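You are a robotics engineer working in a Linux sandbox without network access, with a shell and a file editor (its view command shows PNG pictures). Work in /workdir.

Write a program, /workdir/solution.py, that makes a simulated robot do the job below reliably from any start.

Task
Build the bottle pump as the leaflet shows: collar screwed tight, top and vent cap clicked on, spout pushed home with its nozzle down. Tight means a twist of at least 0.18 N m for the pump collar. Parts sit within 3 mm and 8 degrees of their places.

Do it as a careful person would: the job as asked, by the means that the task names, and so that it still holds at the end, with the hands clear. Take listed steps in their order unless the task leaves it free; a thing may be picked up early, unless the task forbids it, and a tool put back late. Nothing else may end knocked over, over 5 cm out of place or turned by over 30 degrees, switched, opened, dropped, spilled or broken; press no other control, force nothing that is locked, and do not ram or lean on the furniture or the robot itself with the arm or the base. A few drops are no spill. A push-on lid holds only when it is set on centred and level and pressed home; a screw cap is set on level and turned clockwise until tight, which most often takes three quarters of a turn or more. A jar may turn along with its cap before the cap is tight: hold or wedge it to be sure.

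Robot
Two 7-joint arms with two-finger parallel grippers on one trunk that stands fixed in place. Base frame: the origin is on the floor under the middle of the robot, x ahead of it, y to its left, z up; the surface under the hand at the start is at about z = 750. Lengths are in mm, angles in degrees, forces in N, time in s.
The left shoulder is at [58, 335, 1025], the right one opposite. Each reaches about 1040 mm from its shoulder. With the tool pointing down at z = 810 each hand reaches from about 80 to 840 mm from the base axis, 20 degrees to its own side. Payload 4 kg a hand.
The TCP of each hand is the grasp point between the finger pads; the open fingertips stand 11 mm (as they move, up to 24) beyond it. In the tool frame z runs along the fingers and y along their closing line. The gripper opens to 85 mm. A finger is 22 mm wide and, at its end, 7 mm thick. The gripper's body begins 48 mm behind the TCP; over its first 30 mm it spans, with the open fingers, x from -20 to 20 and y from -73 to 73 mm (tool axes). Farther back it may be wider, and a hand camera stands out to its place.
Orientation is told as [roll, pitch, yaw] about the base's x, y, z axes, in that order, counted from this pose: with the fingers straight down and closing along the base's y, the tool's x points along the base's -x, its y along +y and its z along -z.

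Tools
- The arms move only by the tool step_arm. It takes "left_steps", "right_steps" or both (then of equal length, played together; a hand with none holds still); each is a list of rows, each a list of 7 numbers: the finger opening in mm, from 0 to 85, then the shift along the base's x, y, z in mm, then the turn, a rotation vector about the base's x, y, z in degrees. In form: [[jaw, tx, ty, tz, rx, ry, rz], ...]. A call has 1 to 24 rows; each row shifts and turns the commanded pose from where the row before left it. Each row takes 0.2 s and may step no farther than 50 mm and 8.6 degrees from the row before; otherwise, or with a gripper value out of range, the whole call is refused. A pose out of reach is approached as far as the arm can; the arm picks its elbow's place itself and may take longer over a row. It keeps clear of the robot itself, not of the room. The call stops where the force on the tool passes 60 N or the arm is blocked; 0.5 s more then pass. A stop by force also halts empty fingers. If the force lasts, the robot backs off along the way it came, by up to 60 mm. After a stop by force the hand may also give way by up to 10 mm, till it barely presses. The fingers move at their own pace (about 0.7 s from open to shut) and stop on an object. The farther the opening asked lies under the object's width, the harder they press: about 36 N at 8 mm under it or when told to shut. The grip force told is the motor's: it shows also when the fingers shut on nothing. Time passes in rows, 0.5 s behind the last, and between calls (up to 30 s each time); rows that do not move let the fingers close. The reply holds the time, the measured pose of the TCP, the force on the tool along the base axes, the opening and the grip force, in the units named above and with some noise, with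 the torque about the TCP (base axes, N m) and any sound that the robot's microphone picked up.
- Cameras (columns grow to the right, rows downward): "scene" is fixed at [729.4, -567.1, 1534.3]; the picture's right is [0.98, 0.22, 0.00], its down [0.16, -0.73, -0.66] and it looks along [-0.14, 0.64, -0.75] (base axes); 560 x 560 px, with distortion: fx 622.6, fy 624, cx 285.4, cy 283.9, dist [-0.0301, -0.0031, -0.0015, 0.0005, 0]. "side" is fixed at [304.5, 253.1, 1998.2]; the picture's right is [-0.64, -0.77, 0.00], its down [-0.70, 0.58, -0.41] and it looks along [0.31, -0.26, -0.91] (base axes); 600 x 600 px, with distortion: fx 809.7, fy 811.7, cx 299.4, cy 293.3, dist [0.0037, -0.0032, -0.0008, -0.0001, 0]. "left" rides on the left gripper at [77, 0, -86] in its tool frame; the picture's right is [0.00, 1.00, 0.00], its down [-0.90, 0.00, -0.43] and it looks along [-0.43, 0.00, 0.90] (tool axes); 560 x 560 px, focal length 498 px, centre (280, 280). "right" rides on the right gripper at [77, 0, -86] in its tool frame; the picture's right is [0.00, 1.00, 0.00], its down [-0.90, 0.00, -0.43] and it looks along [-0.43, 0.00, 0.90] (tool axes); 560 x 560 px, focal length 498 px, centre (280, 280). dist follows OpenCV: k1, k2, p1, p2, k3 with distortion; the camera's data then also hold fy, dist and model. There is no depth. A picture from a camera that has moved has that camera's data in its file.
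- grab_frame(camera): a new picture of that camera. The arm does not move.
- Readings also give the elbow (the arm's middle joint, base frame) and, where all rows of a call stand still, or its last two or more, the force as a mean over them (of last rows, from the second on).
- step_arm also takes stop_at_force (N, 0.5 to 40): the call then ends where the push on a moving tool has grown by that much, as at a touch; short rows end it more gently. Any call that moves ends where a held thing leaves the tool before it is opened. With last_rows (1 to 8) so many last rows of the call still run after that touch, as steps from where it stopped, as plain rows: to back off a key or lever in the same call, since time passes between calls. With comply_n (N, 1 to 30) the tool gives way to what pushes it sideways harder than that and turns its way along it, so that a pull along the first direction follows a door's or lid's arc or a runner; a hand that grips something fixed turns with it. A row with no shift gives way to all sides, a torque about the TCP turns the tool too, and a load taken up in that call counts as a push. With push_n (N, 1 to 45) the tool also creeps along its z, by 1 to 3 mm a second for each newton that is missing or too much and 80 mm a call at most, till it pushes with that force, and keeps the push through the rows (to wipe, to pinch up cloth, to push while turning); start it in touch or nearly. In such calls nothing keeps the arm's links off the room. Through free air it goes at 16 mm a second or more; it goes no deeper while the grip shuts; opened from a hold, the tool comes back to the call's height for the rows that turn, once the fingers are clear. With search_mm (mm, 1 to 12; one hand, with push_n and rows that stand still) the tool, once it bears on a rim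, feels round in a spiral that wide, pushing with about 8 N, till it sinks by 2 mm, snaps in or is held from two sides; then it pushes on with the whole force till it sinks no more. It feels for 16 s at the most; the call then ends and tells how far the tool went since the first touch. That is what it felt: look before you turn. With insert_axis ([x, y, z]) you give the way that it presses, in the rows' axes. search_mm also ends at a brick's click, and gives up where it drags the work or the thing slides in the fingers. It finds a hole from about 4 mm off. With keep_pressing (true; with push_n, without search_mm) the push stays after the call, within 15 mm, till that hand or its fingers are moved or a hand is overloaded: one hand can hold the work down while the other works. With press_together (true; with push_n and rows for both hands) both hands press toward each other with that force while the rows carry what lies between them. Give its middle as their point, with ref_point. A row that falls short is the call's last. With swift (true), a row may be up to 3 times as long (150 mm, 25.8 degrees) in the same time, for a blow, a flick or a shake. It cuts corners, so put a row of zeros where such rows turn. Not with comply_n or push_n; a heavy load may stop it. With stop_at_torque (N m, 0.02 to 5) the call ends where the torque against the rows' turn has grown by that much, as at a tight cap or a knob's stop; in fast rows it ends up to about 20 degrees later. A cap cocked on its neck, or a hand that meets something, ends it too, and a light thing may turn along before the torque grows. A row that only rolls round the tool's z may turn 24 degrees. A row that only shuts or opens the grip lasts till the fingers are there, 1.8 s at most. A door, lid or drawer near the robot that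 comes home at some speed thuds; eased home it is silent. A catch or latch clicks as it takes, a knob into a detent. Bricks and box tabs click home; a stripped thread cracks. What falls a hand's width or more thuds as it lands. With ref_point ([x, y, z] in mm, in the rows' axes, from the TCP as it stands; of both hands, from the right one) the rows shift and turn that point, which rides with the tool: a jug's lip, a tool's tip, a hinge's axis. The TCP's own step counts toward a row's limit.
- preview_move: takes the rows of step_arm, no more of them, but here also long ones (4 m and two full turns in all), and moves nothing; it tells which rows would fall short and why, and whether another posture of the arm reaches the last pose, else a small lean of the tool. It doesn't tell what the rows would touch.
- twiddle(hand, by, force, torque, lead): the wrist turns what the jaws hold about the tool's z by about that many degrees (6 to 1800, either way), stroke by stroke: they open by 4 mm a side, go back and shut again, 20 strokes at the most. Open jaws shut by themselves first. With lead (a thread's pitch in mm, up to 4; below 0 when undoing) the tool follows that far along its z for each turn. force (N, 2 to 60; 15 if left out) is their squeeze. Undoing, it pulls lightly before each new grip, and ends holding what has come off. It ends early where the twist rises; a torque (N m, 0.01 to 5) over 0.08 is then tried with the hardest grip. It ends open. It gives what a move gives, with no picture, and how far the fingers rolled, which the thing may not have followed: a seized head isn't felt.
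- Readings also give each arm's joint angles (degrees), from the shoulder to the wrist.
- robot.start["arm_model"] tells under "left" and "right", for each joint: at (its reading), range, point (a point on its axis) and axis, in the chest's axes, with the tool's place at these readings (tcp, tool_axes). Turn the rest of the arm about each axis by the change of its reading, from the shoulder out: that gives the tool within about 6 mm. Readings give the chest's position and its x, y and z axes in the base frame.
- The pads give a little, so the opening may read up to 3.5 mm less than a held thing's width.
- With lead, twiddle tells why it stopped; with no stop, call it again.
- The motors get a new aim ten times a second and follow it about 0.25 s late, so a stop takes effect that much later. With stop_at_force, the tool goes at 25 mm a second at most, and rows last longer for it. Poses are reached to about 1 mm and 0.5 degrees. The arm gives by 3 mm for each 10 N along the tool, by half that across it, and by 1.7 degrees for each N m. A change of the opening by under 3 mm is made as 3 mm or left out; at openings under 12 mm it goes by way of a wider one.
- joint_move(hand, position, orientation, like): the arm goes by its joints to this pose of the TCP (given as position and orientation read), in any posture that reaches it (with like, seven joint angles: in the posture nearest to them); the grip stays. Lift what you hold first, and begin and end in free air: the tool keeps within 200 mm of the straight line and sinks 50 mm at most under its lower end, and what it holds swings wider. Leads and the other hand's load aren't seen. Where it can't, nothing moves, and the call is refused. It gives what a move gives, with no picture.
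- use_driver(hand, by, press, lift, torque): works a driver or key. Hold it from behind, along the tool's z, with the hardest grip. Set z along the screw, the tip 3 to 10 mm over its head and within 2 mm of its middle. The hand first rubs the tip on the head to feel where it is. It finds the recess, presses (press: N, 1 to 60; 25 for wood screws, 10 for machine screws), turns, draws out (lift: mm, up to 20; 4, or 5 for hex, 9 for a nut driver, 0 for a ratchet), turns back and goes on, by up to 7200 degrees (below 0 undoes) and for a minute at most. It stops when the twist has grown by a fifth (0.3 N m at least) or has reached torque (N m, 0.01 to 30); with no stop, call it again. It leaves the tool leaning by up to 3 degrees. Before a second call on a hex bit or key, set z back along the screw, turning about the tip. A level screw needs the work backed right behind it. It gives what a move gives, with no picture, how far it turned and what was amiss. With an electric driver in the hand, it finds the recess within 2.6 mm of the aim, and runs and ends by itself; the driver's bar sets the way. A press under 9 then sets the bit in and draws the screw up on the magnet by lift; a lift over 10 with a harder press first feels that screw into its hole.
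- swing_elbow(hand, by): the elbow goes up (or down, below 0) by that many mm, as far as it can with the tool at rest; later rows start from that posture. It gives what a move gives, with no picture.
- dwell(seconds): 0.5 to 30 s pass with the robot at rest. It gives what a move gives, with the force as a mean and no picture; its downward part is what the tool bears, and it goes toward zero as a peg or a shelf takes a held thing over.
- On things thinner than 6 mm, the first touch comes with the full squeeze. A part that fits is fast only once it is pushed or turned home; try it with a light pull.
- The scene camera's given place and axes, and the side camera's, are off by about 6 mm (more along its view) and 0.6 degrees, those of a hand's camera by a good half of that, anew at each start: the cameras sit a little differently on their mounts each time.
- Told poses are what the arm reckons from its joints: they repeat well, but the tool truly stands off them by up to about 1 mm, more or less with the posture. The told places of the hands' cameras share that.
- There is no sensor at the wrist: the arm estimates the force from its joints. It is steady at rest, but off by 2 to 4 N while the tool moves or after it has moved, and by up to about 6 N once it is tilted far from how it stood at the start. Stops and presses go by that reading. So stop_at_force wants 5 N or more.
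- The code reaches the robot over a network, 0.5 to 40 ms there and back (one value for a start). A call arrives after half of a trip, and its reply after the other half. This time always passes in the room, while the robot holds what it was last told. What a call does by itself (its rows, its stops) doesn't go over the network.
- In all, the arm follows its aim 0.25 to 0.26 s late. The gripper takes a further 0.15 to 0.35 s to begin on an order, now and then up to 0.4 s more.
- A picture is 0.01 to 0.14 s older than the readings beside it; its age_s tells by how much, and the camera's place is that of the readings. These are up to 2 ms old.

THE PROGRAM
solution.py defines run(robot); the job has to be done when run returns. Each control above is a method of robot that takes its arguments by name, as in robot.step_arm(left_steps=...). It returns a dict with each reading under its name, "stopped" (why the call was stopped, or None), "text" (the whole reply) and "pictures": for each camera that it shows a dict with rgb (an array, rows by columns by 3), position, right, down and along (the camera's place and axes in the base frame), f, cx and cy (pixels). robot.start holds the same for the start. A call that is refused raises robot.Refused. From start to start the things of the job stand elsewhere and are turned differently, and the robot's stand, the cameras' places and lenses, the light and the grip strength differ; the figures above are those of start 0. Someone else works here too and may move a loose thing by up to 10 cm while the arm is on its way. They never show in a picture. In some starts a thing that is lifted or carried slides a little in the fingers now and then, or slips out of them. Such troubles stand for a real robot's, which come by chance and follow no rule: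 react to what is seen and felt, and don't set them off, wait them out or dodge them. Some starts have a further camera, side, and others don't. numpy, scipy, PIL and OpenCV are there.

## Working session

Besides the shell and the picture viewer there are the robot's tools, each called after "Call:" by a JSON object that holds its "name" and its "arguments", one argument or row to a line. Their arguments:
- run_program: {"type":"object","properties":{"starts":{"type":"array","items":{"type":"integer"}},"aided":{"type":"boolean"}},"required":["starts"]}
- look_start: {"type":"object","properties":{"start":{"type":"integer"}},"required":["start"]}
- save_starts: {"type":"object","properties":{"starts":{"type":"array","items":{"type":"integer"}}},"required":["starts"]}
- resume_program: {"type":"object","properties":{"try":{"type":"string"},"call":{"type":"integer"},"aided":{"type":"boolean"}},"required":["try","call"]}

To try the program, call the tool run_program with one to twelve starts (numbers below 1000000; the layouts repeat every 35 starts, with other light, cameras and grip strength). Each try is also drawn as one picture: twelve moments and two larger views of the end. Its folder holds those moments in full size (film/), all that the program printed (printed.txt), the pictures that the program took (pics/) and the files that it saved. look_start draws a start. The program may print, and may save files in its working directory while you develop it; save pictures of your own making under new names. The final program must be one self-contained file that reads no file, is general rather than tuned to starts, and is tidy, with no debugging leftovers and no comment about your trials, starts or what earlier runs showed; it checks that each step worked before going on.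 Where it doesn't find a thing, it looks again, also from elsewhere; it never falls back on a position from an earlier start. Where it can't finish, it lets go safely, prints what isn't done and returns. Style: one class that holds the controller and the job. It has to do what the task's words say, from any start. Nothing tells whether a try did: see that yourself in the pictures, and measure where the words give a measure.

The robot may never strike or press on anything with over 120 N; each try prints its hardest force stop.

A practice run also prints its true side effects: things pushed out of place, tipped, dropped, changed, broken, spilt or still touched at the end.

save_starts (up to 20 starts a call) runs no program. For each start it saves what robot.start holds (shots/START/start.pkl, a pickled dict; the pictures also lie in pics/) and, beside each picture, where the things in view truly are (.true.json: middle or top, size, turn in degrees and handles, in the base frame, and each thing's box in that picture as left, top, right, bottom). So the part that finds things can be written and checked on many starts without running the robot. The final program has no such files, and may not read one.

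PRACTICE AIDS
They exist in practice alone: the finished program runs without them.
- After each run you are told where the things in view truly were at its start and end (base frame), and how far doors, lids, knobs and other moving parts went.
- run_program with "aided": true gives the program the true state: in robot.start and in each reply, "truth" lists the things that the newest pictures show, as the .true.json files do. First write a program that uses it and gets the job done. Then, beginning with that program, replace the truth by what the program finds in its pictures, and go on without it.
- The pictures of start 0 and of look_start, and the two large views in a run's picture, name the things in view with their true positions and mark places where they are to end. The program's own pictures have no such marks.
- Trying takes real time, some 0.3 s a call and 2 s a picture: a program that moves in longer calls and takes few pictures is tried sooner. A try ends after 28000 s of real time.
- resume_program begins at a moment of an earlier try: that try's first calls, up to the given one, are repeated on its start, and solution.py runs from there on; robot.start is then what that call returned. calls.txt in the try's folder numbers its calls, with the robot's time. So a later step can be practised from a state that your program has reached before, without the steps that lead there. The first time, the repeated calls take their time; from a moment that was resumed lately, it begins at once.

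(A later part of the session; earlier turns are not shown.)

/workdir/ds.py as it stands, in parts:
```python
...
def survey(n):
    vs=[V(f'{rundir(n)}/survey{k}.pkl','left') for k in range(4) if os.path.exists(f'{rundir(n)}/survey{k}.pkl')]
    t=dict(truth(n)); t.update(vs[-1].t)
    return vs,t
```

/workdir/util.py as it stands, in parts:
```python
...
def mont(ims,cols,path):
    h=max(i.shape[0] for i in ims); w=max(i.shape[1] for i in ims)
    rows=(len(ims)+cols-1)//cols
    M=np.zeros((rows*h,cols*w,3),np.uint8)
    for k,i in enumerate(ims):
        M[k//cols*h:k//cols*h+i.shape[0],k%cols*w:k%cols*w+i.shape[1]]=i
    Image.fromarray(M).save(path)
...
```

View /workdir/v/b.png

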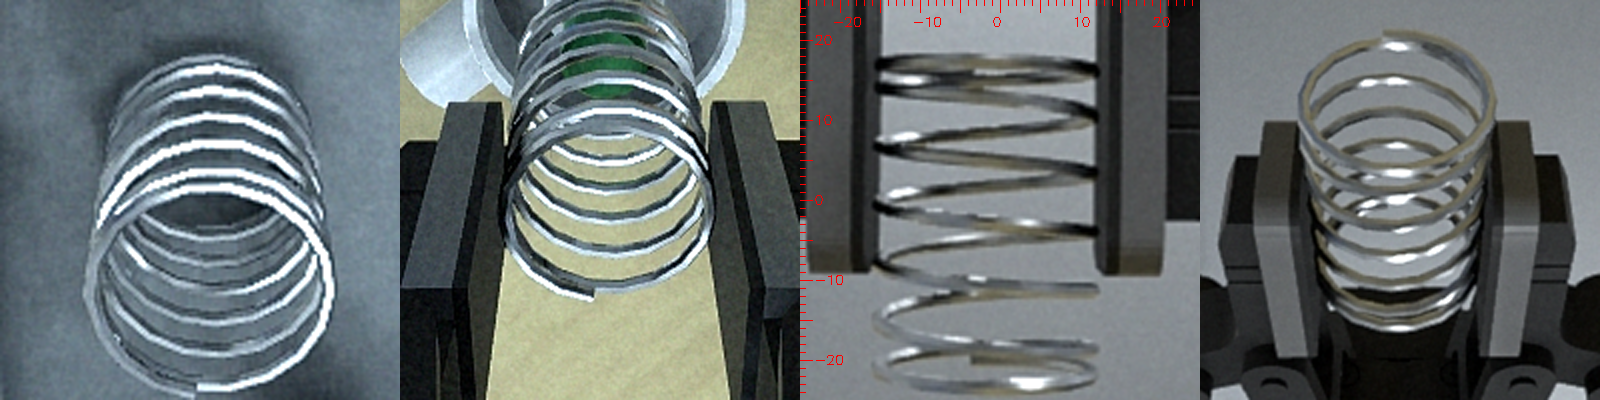

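```bash
cd /workdir; ls; wc -l src/*.py *.py; cat src/a_geom.py src/b_shapes.py
```

```text
H.pkl
M1.pkl
__pycache__
all.txt
b.sh
dev.py
ds.py
e1.py
e10.py
e11.py
e12.py
e13.py
e14.py
e15.py
e2.py
e3.py
e4.py
e5.py
e6.py
e7.py
e8.py
e9.py
ex.py
pics
runs
shots
solution.py
src
start0
t1.py
t2.py
t3.py
util.py
v
vv.py
xlib.py
   72 src/a_geom.py
  115 src/b_shapes.py
  165 src/c_vision.py
  114 src/e_ctrl.py
   28 dev.py
    9 ds.py
   21 e1.py
   22 e10.py
   21 e11.py
   12 e12.py
   18 e13.py
   23 e14.py
    6 e15.py
   15 e2.py
   26 e3.py
   31 e4.py
   90 e5.py
   11 e6.py
   10 e7.py
    6 e8.py
    6 e9.py
   83 ex.py
  583 solution.py
   12 t1.py
   19 t2.py
   21 t3.py
   42 util.py
   53 vv.py
   78 xlib.py
 1712 total
"""Builds the bottle pump with two arms, guided by the cameras on the hands."""
from functools import lru_cache
from types import SimpleNamespace as Record

import cv2
import numpy as np
from scipy.spatial.transform import Rotation

X, Y, Z = np.eye(3)
DOWN = np.diag([-1.0, 1.0, -1.0])


# ------------------------------------------------------------------ geometry

def unit(v):
    return v / (np.linalg.norm(v, axis=-1, keepdims=True) + 1e-12)


def turn(vector):
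    """Rotation matrix of a rotation vector in degrees."""
    return cv2.Rodrigues(np.radians(np.asarray(vector, float)))[0]


def turn_of(R):
    return Rotation.from_matrix(R).as_rotvec(degrees=True)


def angle(a, b):
    return np.degrees(np.arccos(np.clip(unit(a) @ unit(b), -1, 1)))


def swing(a, b):
    """The least rotation that takes direction a to direction b."""
    return turn(unit(np.cross(a, b)) * angle(a, b))


def bearing(v):
    return np.degrees(np.arctan2(v[1], v[0]))


def wrap(degrees):
    return (degrees + 180) % 360 - 180


def pose(t=(0, 0, 0), R=np.eye(3)):
    T = np.eye(4)
    T[:3, :3], T[:3, 3] = R, t
    return T


def inverse(T):
    return pose(-T[:3, :3].T @ T[:3, 3], T[:3, :3].T)


def apply(T, points):
    return np.asarray(points, float) @ T[:3, :3].T + T[:3, 3]


def shifted(T, by):
    return pose(T[:3, 3] + by, T[:3, :3])


def tool_axes(yaw, lean=0.0, roll=0.0):
    """Fingers down and the camera toward -x, then rolled, leaned about the closing line and yawed."""
    return turn(Z * yaw) @ turn(Y * lean) @ turn(X * roll) @ DOWN


def fingertip(opening):
    """How far the fingertips stand beyond the TCP; the fingers swing on 57 mm links."""
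    return np.sqrt(57.15 ** 2 - (opening / 2 - 5) ** 2) - 32.6


# -------------------------------------------------------------------- shapes
# A shape is a list of solids (turned profiles and boxes), each with its own frame and colour.

CELL = 0.2


def turned(profile, colour, frame=pose(), ends=True):
    """Solid of revolution about z; the closed (r, z) profile runs counter-clockwise."""
    p = np.array(profile, float)
    low = np.array([0, p[:, 1].min() - 1])
    size = ((p.max(0) + 1 - low) / CELL).astype(int) + 2
    grid = np.zeros(size[::-1], np.uint8)
    cv2.fillPoly(grid, [np.round((p - low) / CELL * 16).astype(np.int32)], 1, shift=4)
    grid = cv2.erode(grid, np.ones((3, 3), np.uint8)).astype(bool)
    return Record(profile=p, low=low, grid=grid, colour=colour, frame=frame, ends=ends)


def rod(radius, z0, z1, colour, frame=pose(), ends=True):
    return turned([(0, z0), (radius, z0), (radius, z1), (0, z1)], colour, frame, ends)


def box(low, high, colour):
    return Record(profile=None, low=np.minimum(low, high), high=np.maximum(low, high), colour=colour, frame=pose())


def contains(solid, points):
    q = apply(inverse(solid.frame), points)
    if solid.profile is None:
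        return np.all((q > solid.low + CELL) & (q < solid.high - CELL), axis=-1)
    rows, cols = solid.grid.shape
    i = np.clip((q[..., 2] - solid.low[1]) / CELL + 0.5, 0, rows - 1).astype(int)
    j = np.minimum(np.hypot(q[..., 0], q[..., 1]) / CELL + 0.5, cols - 1).astype(int)
    return solid.grid[i, j]


def solid_edges(solid, eye, gap):
    """Points and tangents on the outlines and sharp creases that a solid shows to the eye."""
    points, tangents = [np.zeros((0, 3))], [np.zeros((0, 3))]

    def line(a, b):
        n = int(np.linalg.norm(b - a) / gap)
        points.append(a + np.outer((np.arange(n) + 0.5) / max(n, 1), b - a))
        tangents.append(np.tile(unit(b - a), (n, 1)))

    eye = apply(inverse(solid.frame), eye)
    if solid.profile is None:
        for k in range(3):
            for first in (solid.low, solid.high):
                for second in (solid.low, solid.high):
                    a = np.roll([solid.low[k], first[(k + 1) % 3], second[(k + 2) % 3]], k).astype(float)
                    line(a, a + np.eye(3)[k] * (solid.high - solid.low)[k])
    else:
        p = solid.profile
        run = unit(np.roll(p, -1, 0) - p)
        normal = np.c_[run[:, 1], -run[:, 0]]
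        rho, phi = np.hypot(eye[0], eye[1]) + 1e-9, np.arctan2(eye[1], eye[0])
        for k, (r, z) in enumerate(p):
            if r == 0:
                continue
            if solid.ends:
                th = np.linspace(0, 2 * np.pi, int(2 * np.pi * r / gap) + 6, endpoint=False)
                before, after = (n[0] * (rho * np.cos(th - phi) - r) + n[1] * (eye[2] - z) > 0
                                 for n in (normal[k - 1], normal[k]))
                th = th[(before != after) | (before & after & (run[k - 1] @ run[k] < 0.72))]
                points.append(np.c_[r * np.cos(th), r * np.sin(th), np.full(len(th), z)])
                tangents.append(np.c_[-np.sin(th), np.cos(th), np.zeros(len(th))])
            if normal[k, 0] > 0.1:
                c = (r - normal[k, 1] * (eye[2] - z) / normal[k, 0]) / rho
                if abs(c) < 1:
                    for th in (phi + np.arccos(c), phi - np.arccos(c)):
                        line(*(np.array([a * np.cos(th), a * np.sin(th), b]) for a, b in (p[k], p[(k + 1) % len(p)])))
    return apply(solid.frame, np.vstack(points)), np.vstack(tangents) @ solid.frame[:3, :3].T


@lru_cache(None)
def finger_shape(opening):
    """The two pads first, then boxes round the fingers and knuckles behind them."""
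    a, tip = opening / 2, fingertip(opening)
    return [box((-w, s * (a + y0), tip - z0), (w, s * (a + y1), tip - z1), "dark")
            for w, y0, y1, z0, z1 in ((11, 0, 7.5, 37.5, 0), (8, 7, 15, 40, 5), (14, 2, 24, 48, 35), (20, 2, 45, 75, 42))
            for s in (-1, 1)]


def spout_shape():
    """The plug's end is the origin; the tube runs along x and the nozzle points along -z."""
    along_x = pose(R=turn(Y * 90))
    bend = [np.array([91 + 11.5 * np.sin(a), 0, 11.5 * (np.cos(a) - 1)]) for a in np.radians([0, 30, 60, 90])]
    return ([rod(5.9, 0, 91, "white", along_x), rod(9, 25, 31, "blue", along_x),
             turned([(0, -34), (5.5, -34), (7.5, -29), (7.5, -19.5), (0, -19.5)], "blue", pose((102.5, 0, 0))),
             rod(5.9, -20, -11.5, "white", pose((102.5, 0, 0)), False)]
            + [rod(5.9, -1, np.linalg.norm(b - a) + 1, "white", pose(a, swing(Z, b - a)), False)
               for a, b in zip(bend, bend[1:])])


OUTLET = pose((50.1, 0, 58))
PEG = np.array([-44.0, 0.0, 58.0])
SHAPES = {
    "body": [turned([(0, 40), (25, 40), (25, 92), (22.4, 92), (21.4, 91), (21.4, 72), (11, 72), (11, 88), (8.4, 88),
                     (7.4, 87), (7.4, 66), (0, 66)], "white"),
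             turned([(0, 0), (35.9, 0), (33, 30), (25, 40), (0, 40)], "blue"),
             turned([(6.4, -27), (9.4, -27), (9.4, 0), (8.2, 0), (6.4, -1.8)], "white", OUTLET @ pose(R=turn(Y * 90))),
             box((-52.4, -8.6, 46.6), (-22, 8.6, 57.6), "white"),
             rod(4, 0, 7, "white", pose(PEG))],
    "vent cap": [turned([(0, 9), (4.2, 9), (4.2, 0), (8, 0), (8, 15.5), (6.5, 18), (0, 18)], "orange")],
    "valve": [turned([(0, 0), (5, 0), (7, 2), (7, 11.3), (4.9, 11.3), (4.9, 20.5), (7, 20.5), (7, 31), (6, 32), (0, 32)], "green")],
    "spring": [turned([(12.6, 0), (14.2, 0), (14.2, 40), (12.6, 40)], "wire")],
    "spring cap": [turned([(0, 0), (9.8, 0), (11.3, 1.5), (11.3, 6), (15, 6), (15, 14.2), (13.5, 16), (0, 16)], "dark")],
    "bellows": [turned([(0, 48), (17, 48), (17, 0), (21, 0), (21, 6), (24.5, 6), (24.5, 9), (20.5, 9), (21, 48.5),
                        (20, 50.5), (8, 50.5), (8, 56.5), (6.8, 57.7), (0, 57.7)], "white")],
    "collar": [turned([(25.5, 0), (29, 0), (29, 16.6), (27.6, 18), (22.3, 18), (22.3, 15), (25.5, 15)], "blue")],
    "top": [turned([(0, 0), (26, 0), (26, 16), (24.8, 19.5), (22.3, 23), (12, 23.8), (0, 24)], "blue")],
    "spout": spout_shape(),
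}
```

```bash
cd /workdir; cat src/c_vision.py src/e_ctrl.py
```

```text
# -------------------------------------------------------------------- vision

def make_view(picture, mount, tool, opening):
    """A hand camera's picture with its pose (corrected by mount), edge maps and the fingers in front of it."""
    told = pose(picture["position"], np.array([picture["right"], picture["down"], picture["along"]]).T)
    image = cv2.GaussianBlur(picture["rgb"].astype(np.float32), (0, 0), 0.7)
    image *= 100 / max(np.median(image), 10)
    return Record(image=image, camera=told @ mount, f=picture["f"], centre=np.array([picture["cx"], picture["cy"]]) - 0.5,
                  tool=tool, blockers=[(finger_shape(round(opening, 1)), tool)], maps={})


def project(view, points):
    q = (points - view.camera[:3, 3]) @ view.camera[:3, :3]
    return view.centre + view.f * q[..., :2] / np.maximum(q[..., 2:], 1)


def in_frame(view, uv, margin=3):
    return np.all((uv > margin) & (uv < np.array(view.image.shape[1::-1]) - 1 - margin), axis=-1)


def sample(image, uv):
    flat = uv.reshape(-1, 2).astype(np.float32)
    n = len(flat)
    flat = np.vstack([flat, np.zeros((-n % 1024 + 1024, 2), np.float32)]).reshape(-1, 1024, 2)
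    out = cv2.remap(image, flat, None, cv2.INTER_LINEAR, borderMode=cv2.BORDER_REPLICATE)
    return out.reshape(-1, *image.shape[2:])[:n].reshape(*uv.shape[:-1], *image.shape[2:])


def hidden(points, eye, blockers):
    """Which points have one of the (shape, pose) blockers between them and the eye."""
    steps = np.r_[np.arange(0.6, 6, 0.6), np.arange(6, 100, 1.5)]
    rays = points[:, None] + unit(eye - points)[:, None] * steps[:, None]
    result = np.zeros(len(points), bool)
    for shape, T in blockers:
        local = apply(inverse(T), rays)
        for solid in shape:
            result |= contains(solid, local).any(1)
    return result


def visible_edges(view, shape, T, pixels=5.0, blockers=None):
    """Edge points of a shape at pose T that the view sees, in the shape's frame, and their picture normals."""
    eye = view.camera[:3, 3]
    gap = pixels * np.linalg.norm(eye - T[:3, 3]) / view.f
    found = [solid_edges(solid, apply(inverse(T), eye), gap) for solid in shape]
    points, tangents = (np.vstack(part) for part in zip(*found))
    world = apply(T, points)
    uv = project(view, world)
    along = project(view, apply(T, points + 0.1 * tangents)) - uv
    keep = in_frame(view, uv)
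    keep[keep] = ~hidden(world[keep], eye, [(shape, T)] + (view.blockers if blockers is None else blockers))
    return points[keep], unit(along[keep])[:, ::-1] * [1, -1]


def edge_map(view, blur):
    """Colour structure tensor of the picture, relative to the local brightness."""
    if blur not in view.maps:
        level = np.log(cv2.GaussianBlur(view.image, (0, 0), 0.8) + 12)
        gx, gy = (cv2.Sobel(level, cv2.CV_32F, *d, scale=1 / 8) for d in ((1, 0), (0, 1)))
        tensor = np.dstack([(gx * gx).sum(2), (gx * gy).sum(2), (gy * gy).sum(2)])
        size = np.sqrt(tensor[..., 0] + tensor[..., 2])
        floor = max(3 * np.median(size), 0.02)
        tensor /= (size ** 2 + floor ** 2)[..., None]
        view.maps[blur] = cv2.GaussianBlur(np.dstack([tensor[..., 0] - tensor[..., 2], 2 * tensor[..., 1]]), (0, 0), blur)
    return view.maps[blur]


def edge_agreement(view, uv, normals, blur):
    """From -1 to 1: how clearly the picture has edges at these places, lying across these normals."""
    m = sample(edge_map(view, blur), uv)
    return (m[..., 0] * (normals[:, 0] ** 2 - normals[:, 1] ** 2) + m[..., 1] * 2 * normals[:, 0] * normals[:, 1]) * in_frame(view, uv)


def best_shift(views, shape, T, shifts, blur=1.5, blockers=None):
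    """T moved by the one of the shifts at which the edges agree best, and that agreement."""
    total, count = np.zeros(len(shifts)), 1e-9
    for view in views:
        points, normals = visible_edges(view, shape, T, blockers=blockers)
        total += edge_agreement(view, project(view, apply(T, points) + shifts[:, None]), normals, blur).sum(1)
        count += len(points)
    return shifted(T, shifts[np.argmax(total)]), total.max() / count


def lattice(step, *spans):
    """All sums of multiples of step along the given half-span vectors."""
    shifts = np.zeros((1, 3))
    for span in spans:
        n = int(np.ceil(np.linalg.norm(span) / step))
        shifts = (shifts[:, None] + np.outer(np.linspace(-1, 1, 2 * n + 1), span)).reshape(-1, 3)
    return shifts


def nearest_edges(view, uv, normals, reach):
    """For each place: the offset along its normal to the likeliest edge, and how strong that is (0 to 1)."""
    offsets = np.arange(-reach - 1, reach + 1.01, 0.5)
    lines = uv[:, None] + normals[:, None] * offsets[:, None]
    side = normals[:, None, ::-1] * [1, -1]
    profile = sum(sample(view.image, lines + k * side) for k in (-1.5, 0, 1.5)) / 3
    slope = np.linalg.norm(profile[:, 2:] - profile[:, :-2], axis=2) / (profile.mean((1, 2))[:, None] + 15)
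    a, b, c = slope[:, :-2], slope[:, 1:-1], slope[:, 2:]
    strength = b ** 2 / (b ** 2 + 0.05 ** 2) * (b >= a) * (b > c)
    k = np.argmax(strength * np.sqrt(b) * np.exp(-0.5 * (offsets[2:-2] / (0.7 * reach)) ** 2), axis=1)
    a, b, c, strength = (v[np.arange(len(uv)), k] for v in (a, b, c, strength))
    return offsets[2:-2][k] + 0.25 * np.clip((a - c) / np.minimum(a - 2 * b + c, -1e-9), -1, 1), strength


def adjust(groups, spread, reaches=(5, 3, 2, 2)):
    """Robust least squares of model edges against picture edges.

    Each group is (view, shape, place, blockers); place(p) gives the shape's pose for parameters p, which
    have the prior spreads given. Returns p and the share of the model's edges that the pictures bear out.
    """
    spread = np.maximum(np.asarray(spread, float), 1e-6)
    p, support = np.zeros(len(spread)), 0.0
    for reach in reaches:
        rows, gaps, strengths = [], [], []
        for view, shape, place, blockers in groups:
            points, normals = visible_edges(view, shape, place(p), blockers=blockers)
            uv = project(view, apply(place(p), points))
            gap, strength = nearest_edges(view, uv, normals, reach)
            rows.append(np.stack([((project(view, apply(place(p + 0.01 * e), points)) - uv) * normals).sum(1) / 0.01
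                                  for e in np.eye(len(p))], 1))
            gaps.append(gap)
            strengths.append(strength)
        J, gap, strength = np.vstack(rows), np.concatenate(gaps), np.concatenate(strengths)
        if len(gap) < 12:
            return p, 0.0
        step = np.zeros(len(p))
        for scale in (reach, reach / 2, reach / 3, reach / 3):
            weight = 0.5 * strength / (1 + ((gap - J @ step) / scale) ** 2) ** 2
            step = np.linalg.solve(J.T * weight @ J + np.diag(spread ** -2), J.T * weight @ gap - p / spread ** 2)
        p = p + step
        support = np.mean(strength * np.exp(-0.5 * (gap - J @ step) ** 2))
    return p, support


def fit(views, shape, T, spread, axes=np.eye(3), pivot=(0, 0, 0), reaches=(5, 3, 2, 2)):
    """Refines pose T; spread gives the leeway for shifts along and turns about the axes (mm, degrees)."""
    centre = apply(T, pivot)

    def place(p):
        R = turn(axes @ p[3:])
        return pose(centre - R @ centre + axes @ p[:3], R) @ T

    p, support = adjust([(view, shape, place, None) for view in views], spread, reaches)
    return place(p), support


def fit_mount(views, shape, T):
    """Corrects the camera mount of the views, which all show a shape standing still near pose T."""
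    told, mount = [view.camera for view in views], pose()
    for reach in (8, 6, 4, 3, 2, 2):
        def place(p, view, k, T=T):
            seen = pose(T[:3, 3] + p[6:9] + p[10 + 3 * k:13 + 3 * k], turn(Z * p[9]) @ T[:3, :3])
            return view.camera @ inverse(pose(p[:3], turn(p[3:6]))) @ inverse(view.camera) @ seen

        groups = [(view, shape, lambda p, view=view, k=k: place(p, view, k), None) for k, view in enumerate(views)]
        p, support = adjust(groups, [3] * 3 + [0.15] * 3 + [3] * 4 + [0.15] * 3 * len(views), (reach,))
        mount = mount @ pose(p[:3], turn(p[3:6]))
        T = pose(T[:3, 3] + p[6:9], turn(Z * p[9]) @ T[:3, :3])
        for view, camera in zip(views, told):
            view.camera = camera @ mount
    return mount, T, support


# ------------------------------------------------------------ controller, job

HANDS = ("left", "right")
SIDE = {"left": 1, "right": -1}


class Trouble(Exception):
    """A step could not be done."""


class PumpBuilder:
    def __init__(self, robot):
        self.robot = robot
        self.state = robot.start
        self.opening = {hand: 85.0 for hand in HANDS}
        self.mount = {hand: pose() for hand in HANDS}
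        self.shoulder = {hand: np.array(robot.start["arm_model"][hand]["point"][1]) + robot.start["chest position"]
                         for hand in HANDS}

    # ---- readings and plain moves

    def call(self, control, **arguments):
        reply = getattr(self.robot, control)(**arguments)
        if "left_position" in reply:
            self.state = reply
        return reply

    def tool(self, hand):
        R = Rotation.from_euler("xyz", self.state[hand + "_orientation"], degrees=True).as_matrix()
        return pose(self.state[hand + "_position"], R @ DOWN)

    def width(self, hand):
        return self.state[hand + "_gripper_width"]

    def force(self, hand):
        return np.array(self.state[hand + "_wrist_force"])

    def play(self, hand, steps, **options):
        """Runs (shift, turn) steps; returns why they were stopped, or None."""
        rows = [[float(v) for v in (self.opening[hand], *shift, *rotation)] for shift, rotation in steps]
        for k in range(0, len(rows), 24):
            stopped = self.call("step_arm", **{hand + "_steps": rows[k:k + 24]}, **options)["stopped"]
            if stopped:
                return stopped
        return None

    def rest(self, hand, rows=1, **options):
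        return self.play(hand, [(np.zeros(3), np.zeros(3))] * rows, **options)

    def jaws(self, hand, opening):
        self.opening[hand] = float(np.clip(opening, 0, 85))
        self.rest(hand)

    @staticmethod
    def path(start, goal, pace=40.0, long_way=False):
        """Steps along the straight line; the tool swings to its new direction while it twists about it."""
        A, B = start[:3, :3], goal[:3, :3]
        tilt = turn_of(swing(A[:, 2], B[:, 2]))
        twist = turn_of((turn(tilt) @ A).T @ B)[2]
        twist -= long_way * 360 * np.sign(twist)
        shift = goal[:3, 3] - start[:3, 3]
        n = int(max(np.linalg.norm(shift) / pace, (np.linalg.norm(tilt) + abs(twist)) / min(8.0, pace))) + 1
        axes = [turn(tilt * k / n) @ A @ turn(Z * twist * k / n) for k in range(n + 1)]
        return [(shift / n, turn_of(b @ a.T)) for a, b in zip(axes, axes[1:])]

    def glide(self, hand, goal, pace=40.0, **options):
        return self.play(hand, self.path(self.tool(hand), goal, pace), **options)

    def nudge(self, hand, shift, pace=40.0, **options):
        n = int(np.linalg.norm(shift) / pace) + 1
        return self.play(hand, [(np.asarray(shift, float) / n, np.zeros(3))] * n, **options)

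    def miss(self, hand, goal):
        now = self.tool(hand)
        return np.linalg.norm(goal[:3, 3] - now[:3, 3]), np.linalg.norm(turn_of(goal[:3, :3] @ now[:3, :3].T))

    def settle(self, hand, goal, within=0.3):
        for _ in range(4):
            distance, tilt = self.miss(hand, goal)
            if distance < within and tilt < 0.4:
                break
            self.glide(hand, goal)

    def can_play(self, hand, steps):
        """Asks the robot whether the arm can follow the steps."""
        size = len(steps) // 24 + 1
        rows = []
        for k in range(0, len(steps), size):
            R = np.eye(3)
            for _, rotation in steps[k:k + size]:
                R = turn(rotation) @ R
            rows.append([float(v) for v in (self.opening[hand], *sum(s for s, _ in steps[k:k + size]), *turn_of(R))])
        self.last_preview = self.robot.preview_move(**{hand + "_steps": rows})["text"]
        return "fall short" not in self.last_preview

    def repose(self, hand, goal, like):
        orientation = Rotation.from_matrix(goal[:3, :3] @ DOWN).as_euler("xyz", degrees=True)
        return self.call("joint_move", hand=hand, position=[float(v) for v in goal[:3, 3]],
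                         orientation=[float(v) for v in orientation], like=[float(v) for v in like])["stopped"]

    def move(self, hand, goal, pace=40.0):
        """Goes to a pose through free air, twisting the way round that the wrist allows."""
        for long_way in (False, True):
            steps = self.path(self.tool(hand), goal, pace, long_way)
            if self.can_play(hand, steps):
                return self.play(hand, steps)
        raise Trouble(f"the {hand} arm cannot reach {goal[:3, 3].round()}")

    def look(self, hand):
        self.rest(hand)
        picture = self.call("grab_frame", camera=hand)["pictures"][hand]
        return make_view(picture, self.mount[hand], self.tool(hand), self.width(hand))
```

```bash
cd /workdir; cat dev.py ex.py ds.py vv.py util.py b.sh
```

```text
import pickle
import numpy as np; np.set_printoptions(suppress=True,linewidth=200)
class Dev(PumpBuilder):
    def __init__(s,robot):
        super().__init__(robot); s.tr={k["name"]:k for k in robot.start.get("truth") or []}
    def call(s,control,**a):
        r=super().call(control,**a)
        for k in r.get('truth') or []: s.tr[k['name']]=k
        if r.get('stopped'): print('   STOP',r['stopped'][:90])
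        ex={k:v for k,v in r.items() if not k.startswith(('left_','right_','chest','left joints','right joints')) and k not in('stopped','text','time_s','truth','pictures','taken','stops so far') and not k.startswith('stopped in')}
        if ex: print('   EXTRA',ex)
        return r
    def can_play(s,h,steps):
        keep=s.robot.preview_move
        ok=super().can_play(h,steps)
        if not ok and getattr(s,'loud',0): print('   PREVIEW',s.last_preview[:300])
        return ok
    def show(s,h,tag=''):
        l=s.state
        print(tag,'t',l['time_s'],h,l[h+'_position'],l[h+'_orientation'],'F',l[h+'_wrist_force'],'M',l[h+'_moment'],'w',l[h+'_gripper_width'],l[h+'_gripper_force'])
    def pic(s,cam,name=None):
        if name and cam in HANDS: s.rest(cam)
        p=dict(s.call('grab_frame',camera=cam)['pictures'][cam])
        if name: pickle.dump((p,{k:v for k,v in s.state.items() if k!='pictures'},s.tr),open(name+'.pkl','wb'))
        return p
    def camto(s,target,R,dist):
        return pose(np.array(target,float)-R@np.array([-0.43,0,0.9028])*dist-R@np.array([77,0,-86.]),R)
def P(p,yaw=180,lean=0,roll=0): return pose(p,tool_axes(yaw,lean,roll))
def other(h): return 'left' if h=='right' else 'right'
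class E(Dev):
    table=750.3
    def park(s,h):
        s.opening[h]=85
        t=s.tool(h)
        if t[2,3]<950: s.nudge(h,Z*(950-t[2,3]))
        s.move(h,P([350,SIDE[h]*380,1000],180))
    def locate(s,h,name,T,span=5,free=None):
        v=s.look(h); S=SHAPES[name]
        T,_=best_shift([v],S,T,lattice(.8,X*span,Y*span))
        T,q=fit([v],S,T,free or [3,3,.3,0,0,4*(name=='body')])
        print('  locate',name,T[:3,3].round(2),round(bearing(T[:3,0]),1),round(q,2)); return T
    def pick(s,h,name,tip,w,yaw=None,lean=0,squeeze=5):
        s.pic('scene'); t=s.tr[{'vent cap':name,'spring cap':name}.get(name,'pump '+name)]
        c=np.array([*t['centre'][:2],t['foot_top_z'][0]+.3]); top=t['foot_top_z'][1]
        if yaw is None: yaw=bearing(c-s.shoulder[h])+180
        R=tool_axes(yaw,lean); s.opening[h]=min(85,w+24)
        s.move(h,pose([c[0],c[1],max(900,top+70)],R)); s.glide(h,pose([c[0],c[1],top+45],R))
        s.pic(h); t=s.tr[t['name']]
        if np.linalg.norm(c[:2]-t['centre'][:2])>3: print('moved'); return s.pick(h,name,tip,w,yaw,lean,squeeze)
        T=pose(c,turn(Z*t['yaw']))
        if name not in('spring',): T=s.locate(h,name,T,5 if name=='body' else 2)
        s.opening[h]=w+12
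        G=pose(T[:3,3]+Z*tip-R[:,2]*fingertip(w),R)
        s.glide(h,shifted(G,Z*8)); s.glide(h,G,stop_at_force=8); s.jaws(h,w-squeeze); s.show(h,name)
        held=inverse(s.tool(h))@T
        s.nudge(h,Z*(s.table+175-s.tool(h)[2,3]))
        return held
    def inhand(s,h,name,held):
        v=s.look(h); S=SHAPES[name]; t=v.tool
        if name=='spring': held[1,3]=0; return held
        T,_=best_shift([v],S,t@held,lattice(.5,t[:3,0]*2,t[:3,1]*2))
        T,q=fit([v],S,T,[2,2,.7,1,1,0],t[:3,:3]); H=inverse(t)@T
        print('  inhand',name,held[:3,3].round(2),H[:3,3].round(2),H[:3,2].round(3),round(q,2)); return H
    def calibrate(s,h):
        B=s.B[:3,3]; az=bearing(B-s.shoulder[h]); vs=[]
        for yaw,lean,d in ((180,25,230),(90,0,150),(270,0,150),(240,-25,170)):
            G=s.camto(B+Z*80,tool_axes(az+yaw,lean),d+20); s.move(h,G); vs.append(s.look(h))
        M,T,q=fit_mount(vs,SHAPES['body'],s.B); s.mount[h]=s.mount[h]@M; s.B=T
        print('mount',h,M[:3,3].round(2),turn_of(M[:3,:3]).round(2),T[:3,3].round(2),q)
    def setbody(s,yaw):
        h='left'; s.pic('scene'); y=s.tr['pump body']['yaw']
        held=s.pick(h,'body',74,50,y+(180 if abs(wrap(y-150))>90 else 0))
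        G=pose([400,0,s.table],turn(Z*yaw))@inverse(held)
        s.move(h,shifted(G,Z*60)); s.glide(h,shifted(G,Z*8)); s.nudge(h,-Z*16,3,stop_at_force=6); s.B=s.tool(h)@held; s.jaws(h,85); s.nudge(h,Z*70)
    def hold(s,end,r,z,w):
        B=s.B; out=B[:3,0]*end
        R=tool_axes(bearing(out),70)
        G=pose(B[:3,3]+out*r+Z*z-R[:,2]*fingertip(w),R)
        s.opening['right']=45
        s.move('right',shifted(G,out*70+Z*130)); print(s.state['right_joint angles'])
        s.glide('right',shifted(G,out*45)); s.glide('right',shifted(G,out*5)); s.glide('right',G,stop_at_force=8); s.jaws('right',0); s.show('right','hold'); print(s.state['right_joint angles'])
    def unhold(s):
        s.jaws('right',45); s.nudge('right',-s.tool('right')[:3,2]*60); s.park('right')
    def put(s,h,name,held,seat,clear,over,force,yaw=None):
        B=s.B; t=s.tool(h); lean=angle(t[:3,2],-Z)
        if yaw is None: yaw=bearing(B[:3,3]-s.shoulder[h])+180
        def goal(B,dz):
            R=tool_axes(yaw,lean); R=swing(R@held[:3,2],Z)@R
            return pose(apply(B,seat)+Z*dz-R@held[:3,3],R)
        high=max(clear+25,125-seat[2])
        G=goal(B,high); s.move(h,shifted(G,Z*20+np.array([0,SIDE[h]*60,0])))
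        held=s.inhand(h,name,held)
        s.glide(h,shifted(goal(B,high),unit(G[:3,0]*[1,1,0])*-35-(apply(B,seat)-B[:3,3])*[1,1,0])); s.B=B=s.locate(h,'body',B,3)
        s.glide(h,goal(B,high))
        s.glide(h,goal(B,clear+10)); s.settle(h,goal(B,clear+2),.45); s.show(h,'hover'); print('   err',(s.tool(h)[:3,3]-goal(B,clear+2)[:3,3]).round(2))
        s.pic(h,'hover_'+name.replace(' ','_'))
        st=s.nudge(h,-Z*(clear+2+over),2,stop_at_force=force); s.show(h,'down')
        print('   part at',apply(inverse(B),(s.tool(h)@held)[:3,3]).round(2)); return held
    def release(s,h,name):
        s.jaws(h,s.width(h)+10); s.nudge(h,Z*45); s.opening[h]=70; s.pic(h,'after_'+name.replace(' ','_'))
        s.pic('right','side_'+name.replace(' ','_'))
        t=s.tr[{'vent cap':name,'spring cap':name}.get(name,'pump '+name)]; print('   truth',t,s.tr['pump body'])

def begin(robot):
    import types
    if 'arm_model' not in robot.start: print('no arm model', list(robot.start))
    s=E(robot)
    for h in HANDS: s.opening[h]=min(85,robot.start[h+'_gripper_width'])
    s.mount['left']=pose([-1.25,-1.16,-3.21],turn([.21,.18,-.1])); s.mount['right']=pose([-.5,-.03,1.95],turn([-.47,.72,.13]))
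    s.B=pose([400,-1,750.2],turn(Z*85))
    return s
from vv import *
import os
np.set_printoptions(precision=2,suppress=True,linewidth=200)
def rundir(n): return f'/workdir/runs/025_start{n}' if n<12 else f'/workdir/runs/026_start{n}'
def TN(name): return name if name in('vent cap','spring cap') else 'pump '+name
def survey(n):
    vs=[V(f'{rundir(n)}/survey{k}.pkl','left') for k in range(4) if os.path.exists(f'{rundir(n)}/survey{k}.pkl')]
    t=dict(truth(n)); t.update(vs[-1].t)
    return vs,t
import pickle,glob
from util import *
exec(''.join(open(f).read() for f in sorted(glob.glob('/workdir/src/[abcd]_*.py'))))
def toolpose(l,h): return pose(l[h+'_position'],Rotation.from_euler('xyz',l[h+'_orientation'],degrees=True).as_matrix()@DOWN)
def V(path,h,mount=np.eye(4)):
    p,l,t=pk(path); v=make_view(p,mount,toolpose(l,h),l[h+'_gripper_width']); v.rgb=p['rgb']; v.l=l; v.t=t; return v
def overlay(v,items,zoom=3,size=None,centre=None,pixels=4):
    pts=[project(v,apply(T,visible_edges(v,sh,T,pixels,blockers=(b[0] if b else None))[0])) for sh,T,*b in items]
    a=np.vstack(pts)
    c=(a.min(0)+a.max(0))/2 if centre is None else np.array(centre,float)
    if size is None: size=int((a.max(0)-a.min(0)).max()+20); zoom=zoom/size if zoom>20 else zoom
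    o=c-size/2
    M=np.array([[zoom,0,-o[0]*zoom],[0,zoom,-o[1]*zoom]])
    src=v.rgb if hasattr(v,'rgb') else np.clip(v.image,0,255).astype(np.uint8)
    im=br(cv2.warpAffine(src,M,(int(size*zoom),)*2,flags=cv2.INTER_CUBIC)).copy()
    for k,p in enumerate(pts):
        for q in p: cv2.circle(im,tuple(np.round((q-o)*zoom*16).astype(int)),14,[(255,0,0),(255,255,0),(0,255,255),(255,0,255)][k%4],-1,cv2.LINE_AA,4)
    return im
def calib(views,shape,T,extra=(),mount0=pose(),rng=(8,5,3,2,2)):
    """joint fit: mount(6)+object pose(4)+per view shifts"""
    told=[v.camera.copy() for v in views]
    M=mount0.copy()
    for r in rng:
        for v,c in zip(views,told): v.camera=c@M
        groups=[]
        for k,v in enumerate(views):
            def place(p,v=v,k=k,T=T):
                d=pose(p[:3],turn(p[3:6]))
                return v.camera@inverse(d)@inverse(v.camera)@pose(T[:3,3]+p[6:9]+p[10+3*k:13+3*k],turn(Z*p[9])@T[:3,:3])
            groups.append((v,shape,place,None))
        p,s=adjust(groups,[3,3,3,.4,.4,.4,3,3,3,3]+[.3]*(3*len(views)),(r,))
        M=M@pose(p[:3],turn(p[3:6])); T=pose(T[:3,3]+p[6:9],turn(Z*p[9])@T[:3,:3])
    for v,c in zip(views,told): v.camera=c@M
    return M,T,p[10:].reshape(-1,3),s
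def circles(views,Ts,shape,cands,frame=pose(),reach=3):
    for r,z in cands:
        r0,z0=r,z
        for it in range(3):
            A=[];b=[];w=[]
            for v,T in zip(views,Ts):
                th=np.linspace(0,2*np.pi,72,endpoint=False)
                f=lambda r,z,th: apply(T@frame,np.c_[r*np.cos(th),r*np.sin(th),np.full(len(th),z)])
                W=f(r,z,th); uv=project(v,W); n=unit(project(v,f(r,z,th+.01))-uv)[:,::-1]*[1,-1]
                k=~hidden(f(r0,z0,th),v.camera[:3,3],[(shape,T)]+v.blockers)&in_frame(v,uv)
                if not k.any(): continue
                g,s=nearest_edges(v,uv[k],n[k],reach if it==0 else 2)
                A.append(np.c_[((project(v,f(r+.1,z,th))-uv)*n).sum(1),((project(v,f(r,z+.1,th))-uv)*n).sum(1)][k]*10); b.append(g); w.append(s)
            if not A: break
            A=np.vstack(A);b=np.concatenate(b);w=np.concatenate(w); d=np.zeros(2)
            for sc in (2,1,.7):
                ww=w/(1+((b-A@d)/sc)**2)**2; d=np.linalg.solve(A.T*ww@A+np.eye(2),A.T*ww@b)
            r+=d[0]; z+=d[1]
        print(f'  ({r0},{z0}) -> ({r:.2f},{z:.2f}) n={len(b)} sup={np.mean(w*np.exp(-.5*(b-A@d)**2)):.2f}')
import pickle, json, glob, numpy as np, cv2
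from PIL import Image
def load(n): return pickle.load(open(f'/workdir/shots/{n}/start.pkl','rb'))
def truth(n):
    d={}
    for f in glob.glob(f'/workdir/shots/{n}/pics/*.true.json'):
        for t in json.load(open(f))['things']: d[t['name']]=t
    return d
def mont(ims,cols,path):
    h=max(i.shape[0] for i in ims); w=max(i.shape[1] for i in ims)
    rows=(len(ims)+cols-1)//cols
    M=np.zeros((rows*h,cols*w,3),np.uint8)
    for k,i in enumerate(ims):
        M[k//cols*h:k//cols*h+i.shape[0],k%cols*w:k%cols*w+i.shape[1]]=i
    Image.fromarray(M).save(path)
def pk(path): return pickle.load(open(path,'rb'))
def br(im,g=None):
    g=g or 235/np.percentile(im,99.5)
    return np.clip(im*g,0,255).astype(np.uint8)
def proj(p,P):
    d=np.array(P,float)-p['position']; z=d@p['along']
    return np.stack([p['cx']+p['f']*(d@p['right'])/z, p['cy']+p['f']*(d@p['down'])/z],-1)
def projd(p,P):
    d=np.array(P,float)-p['position']; z=d@p['along']
    a=(d@p['right'])/z; b=(d@p['down'])/z
    if 'dist' in p:
        k1,k2,p1,p2,k3=p['dist']; r=a*a+b*b; k=1+k1*r+k2*r*r+k3*r**3
        a,b=a*k+2*p1*a*b+p2*(r+2*a*a), b*k+p1*(r+2*b*b)+2*p2*a*b
    return np.stack([p['cx']+p['f']*a, p['cy']+p.get('fy',p['f'])*b],-1)
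def ortho(p,o,ex,ez,xr,zr,s=8,grid=5):
    xs=np.arange(xr[0],xr[1],1/s); zs=np.arange(zr[1],zr[0],-1/s)
    A,B=np.meshgrid(xs,zs)
    P=np.array(o,float)+A[...,None]*np.array(ex)+B[...,None]*np.array(ez)
    uv=proj(p,P).astype(np.float32)
    im=cv2.remap(br(p['rgb']),uv[...,0],uv[...,1],cv2.INTER_CUBIC).copy()
    for x in range(int(xr[0]),int(xr[1])):
        u=int((x-xr[0])*s); cv2.line(im,(u,0),(u,12 if x%5==0 else 5),(255,0,0),1)
        if x%10==0: cv2.putText(im,str(x),(u-8,26),0,0.45,(255,0,0),1)
    for z in range(int(zr[0]),int(zr[1])):
        v=int((zr[1]-z)*s); cv2.line(im,(0,v),(12 if z%5==0 else 5,v),(255,0,0),1)
        if z%10==0: cv2.putText(im,str(z),(14,v+4),0,0.45,(255,0,0),1)
    return im
#!/bin/bash
cd /workdir; cat src/[a-y]_*.py dev.py "$@" > solution.py; python3 -m py_compile solution.py
```

```bash
cd /workdir; cat xlib.py; cat e15.py; cat > /tmp/m.py <<'E'
from ds import *
ims=[]
for n in (0,3,7):
    vs,t=survey(n); ims+= [cv2.resize(br(v.rgb),(420,420),interpolation=cv2.INTER_AREA) for v in vs]
mont(ims,4,'v/a.png')
for k,x in t.items(): print(x)
E
PYTHONPATH=. python3 /tmp/m.py
```

```text
import numpy as np, cv2, pickle, time
from scipy.spatial.transform import Rotation as Rot
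R0=np.diag([-1.,1,-1])
def rv(v): return Rot.from_rotvec(np.array(v,float),degrees=True).as_matrix()
def ori2R(o): return Rot.from_euler('xyz',o,degrees=True).as_matrix()@R0
def R2ori(R): return Rot.from_matrix(R@R0).as_euler('xyz',degrees=True)
def tool(yaw=0,pitch=0,roll=0): return rv([0,0,yaw])@rv([0,pitch,0])@rv([roll,0,0])@R0
class X:
    def __init__(s,robot):
        s.r=robot; s.last=robot.start; s.n=0
        s.jaw={h:min(85,robot.start[h+'_gripper_width']) for h in('left','right')}
        s.tr={}
        s.upd(robot.start)
    def upd(s,rep):
        if 'left_position' in rep: s.last=rep
        t=rep.get('truth')
        if t:
            if isinstance(t,dict): t=t.get('things',t)
            for k in t: s.tr[k['name']]=k
        return rep
    def pos(s,h): return np.array(s.last[h+'_position'],float)
    def R(s,h): return ori2R(s.last[h+'_orientation'])
    def show(s,h,tag=''):
        l=s.last
        print(tag,'t',l['time_s'],h,l[h+'_position'],l[h+'_orientation'],'F',l[h+'_wrist_force'],'M',l[h+'_moment'],'w',l[h+'_gripper_width'],l[h+'_gripper_force'],'stop',l['stopped'],{k:v for k,v in l.items() if 'sound' in k or 'heard' in k})
    def rows(s,h,rows,**k):
        return s.upd(s.r.step_arm(**{h+'_steps':[[float(x) for x in r] for r in rows]},**k))
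    def go(s,h,p=None,R=None,jaw=None,step=40,astep=8,**k):
        if jaw is not None: s.jaw[h]=jaw
        d=np.zeros(3) if p is None else np.array(p,float)-s.pos(h)
        w=np.zeros(3) if R is None else Rot.from_matrix(R@s.R(h).T).as_rotvec(degrees=True)
        n=max(1,int(np.ceil(max(np.linalg.norm(d)/step,np.linalg.norm(w)/astep))))
        rows=[[s.jaw[h],*(d/n),*(w/n)]]*n
        for i in range(0,n,24):
            rep=s.rows(h,rows[i:i+24],**k)
            if rep['stopped']: print('STOP',rep['stopped']); break
        return rep
    def by(s,h,d,**k): return s.go(h,s.pos(h)+np.array(d,float),**k)
    def grip(s,h,jaw):
        s.jaw[h]=jaw
        return s.rows(h,[[jaw,0,0,0,0,0,0]])
    def pic(s,cam,name=None):
        rep=s.upd(s.r.grab_frame(camera=cam))
        p=dict(rep['pictures'][cam])
        if name:
            pickle.dump((p,{k:v for k,v in s.last.items() if k!='pictures'},s.tr),open(name+'.pkl','wb'))
        return p
    def camto(s,h,target,R,dist):
        along=R@np.array([-0.43,0,0.9028]); c=np.array(target,float)-along*dist
        return c-R@np.array([77,0,-86.])
class Arm:
    def __init__(s,start,h):
        m=start['arm_model'][h]; C=np.array(start['chest axes']).T; o=np.array(start['chest position'])
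        s.q0=np.array(m['at']); s.rng=np.array(m['range']); s.pt=np.array(m['point'])@C.T+o; s.ax=np.array(m['axis'])@C.T
        s.ax/=np.linalg.norm(s.ax,axis=1)[:,None]
        s.tcp=C@np.array(m['tcp'])+o; s.T=C@np.array(m['tool_axes']).T
        s.side=1 if h=='left' else -1
    def fk(s,q):
        R=np.eye(3); t=np.zeros(3); P=[];A=[]
        for p,a,d in zip(s.pt,s.ax,np.radians(q-s.q0)):
            P.append(R@p+t); A.append(R@a)
            Rj=cv2.Rodrigues(a*d)[0]
            t=t+R@(p-Rj@p); R=R@Rj
        return R@s.tcp+t,R@s.T,np.array(P),np.array(A)
    def ik(s,p,R,q,it=80):
        q=np.array(q,float)
        for i in range(it):
            t,T,P,A=s.fk(q)
            e=np.r_[(p-t)/300,cv2.Rodrigues(R@T.T)[0].ravel()]
            if np.linalg.norm(e)<1e-4: break
            J=np.r_[np.cross(A,t-P).T/300,A.T]
            d=J.T@np.linalg.solve(J@J.T+1e-3*np.eye(6),e)
            d=np.degrees(d); d*=min(1,20/np.abs(d).max()); q+=d
            q=(q+180)%360-180
        return q,np.linalg.norm(e)*300
def jm(x,h,p,R,like=None):
    k={} if like is None else dict(like=[float(a) for a in like])
    return x.upd(x.r.joint_move(hand=h,position=[float(a) for a in p],orientation=[float(a) for a in R2ori(R)],**k))
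def run(robot):
    s=E(robot)
    s.park('right')
    for k,y in enumerate((400,240,80,-80)):
        s.move('left',s.camto([655,y,750],tool_axes(90,25.5),450)); s.pic('left','survey%d'%k)
    s.pic('scene','scene')Traceback (most recent call last):
  File "/tmp/m.py", line 1, in <module>
    from ds import *
  File "/workdir/ds.py", line 1, in <module>
    from vv import *
  File "/workdir/vv.py", line 2, in <module>
    from util import *
  File "/workdir/util.py", line 1, in <module>
    import pickle, json, glob, numpy as np, cv2
ModuleNotFoundError: No module named 'cv2'
```

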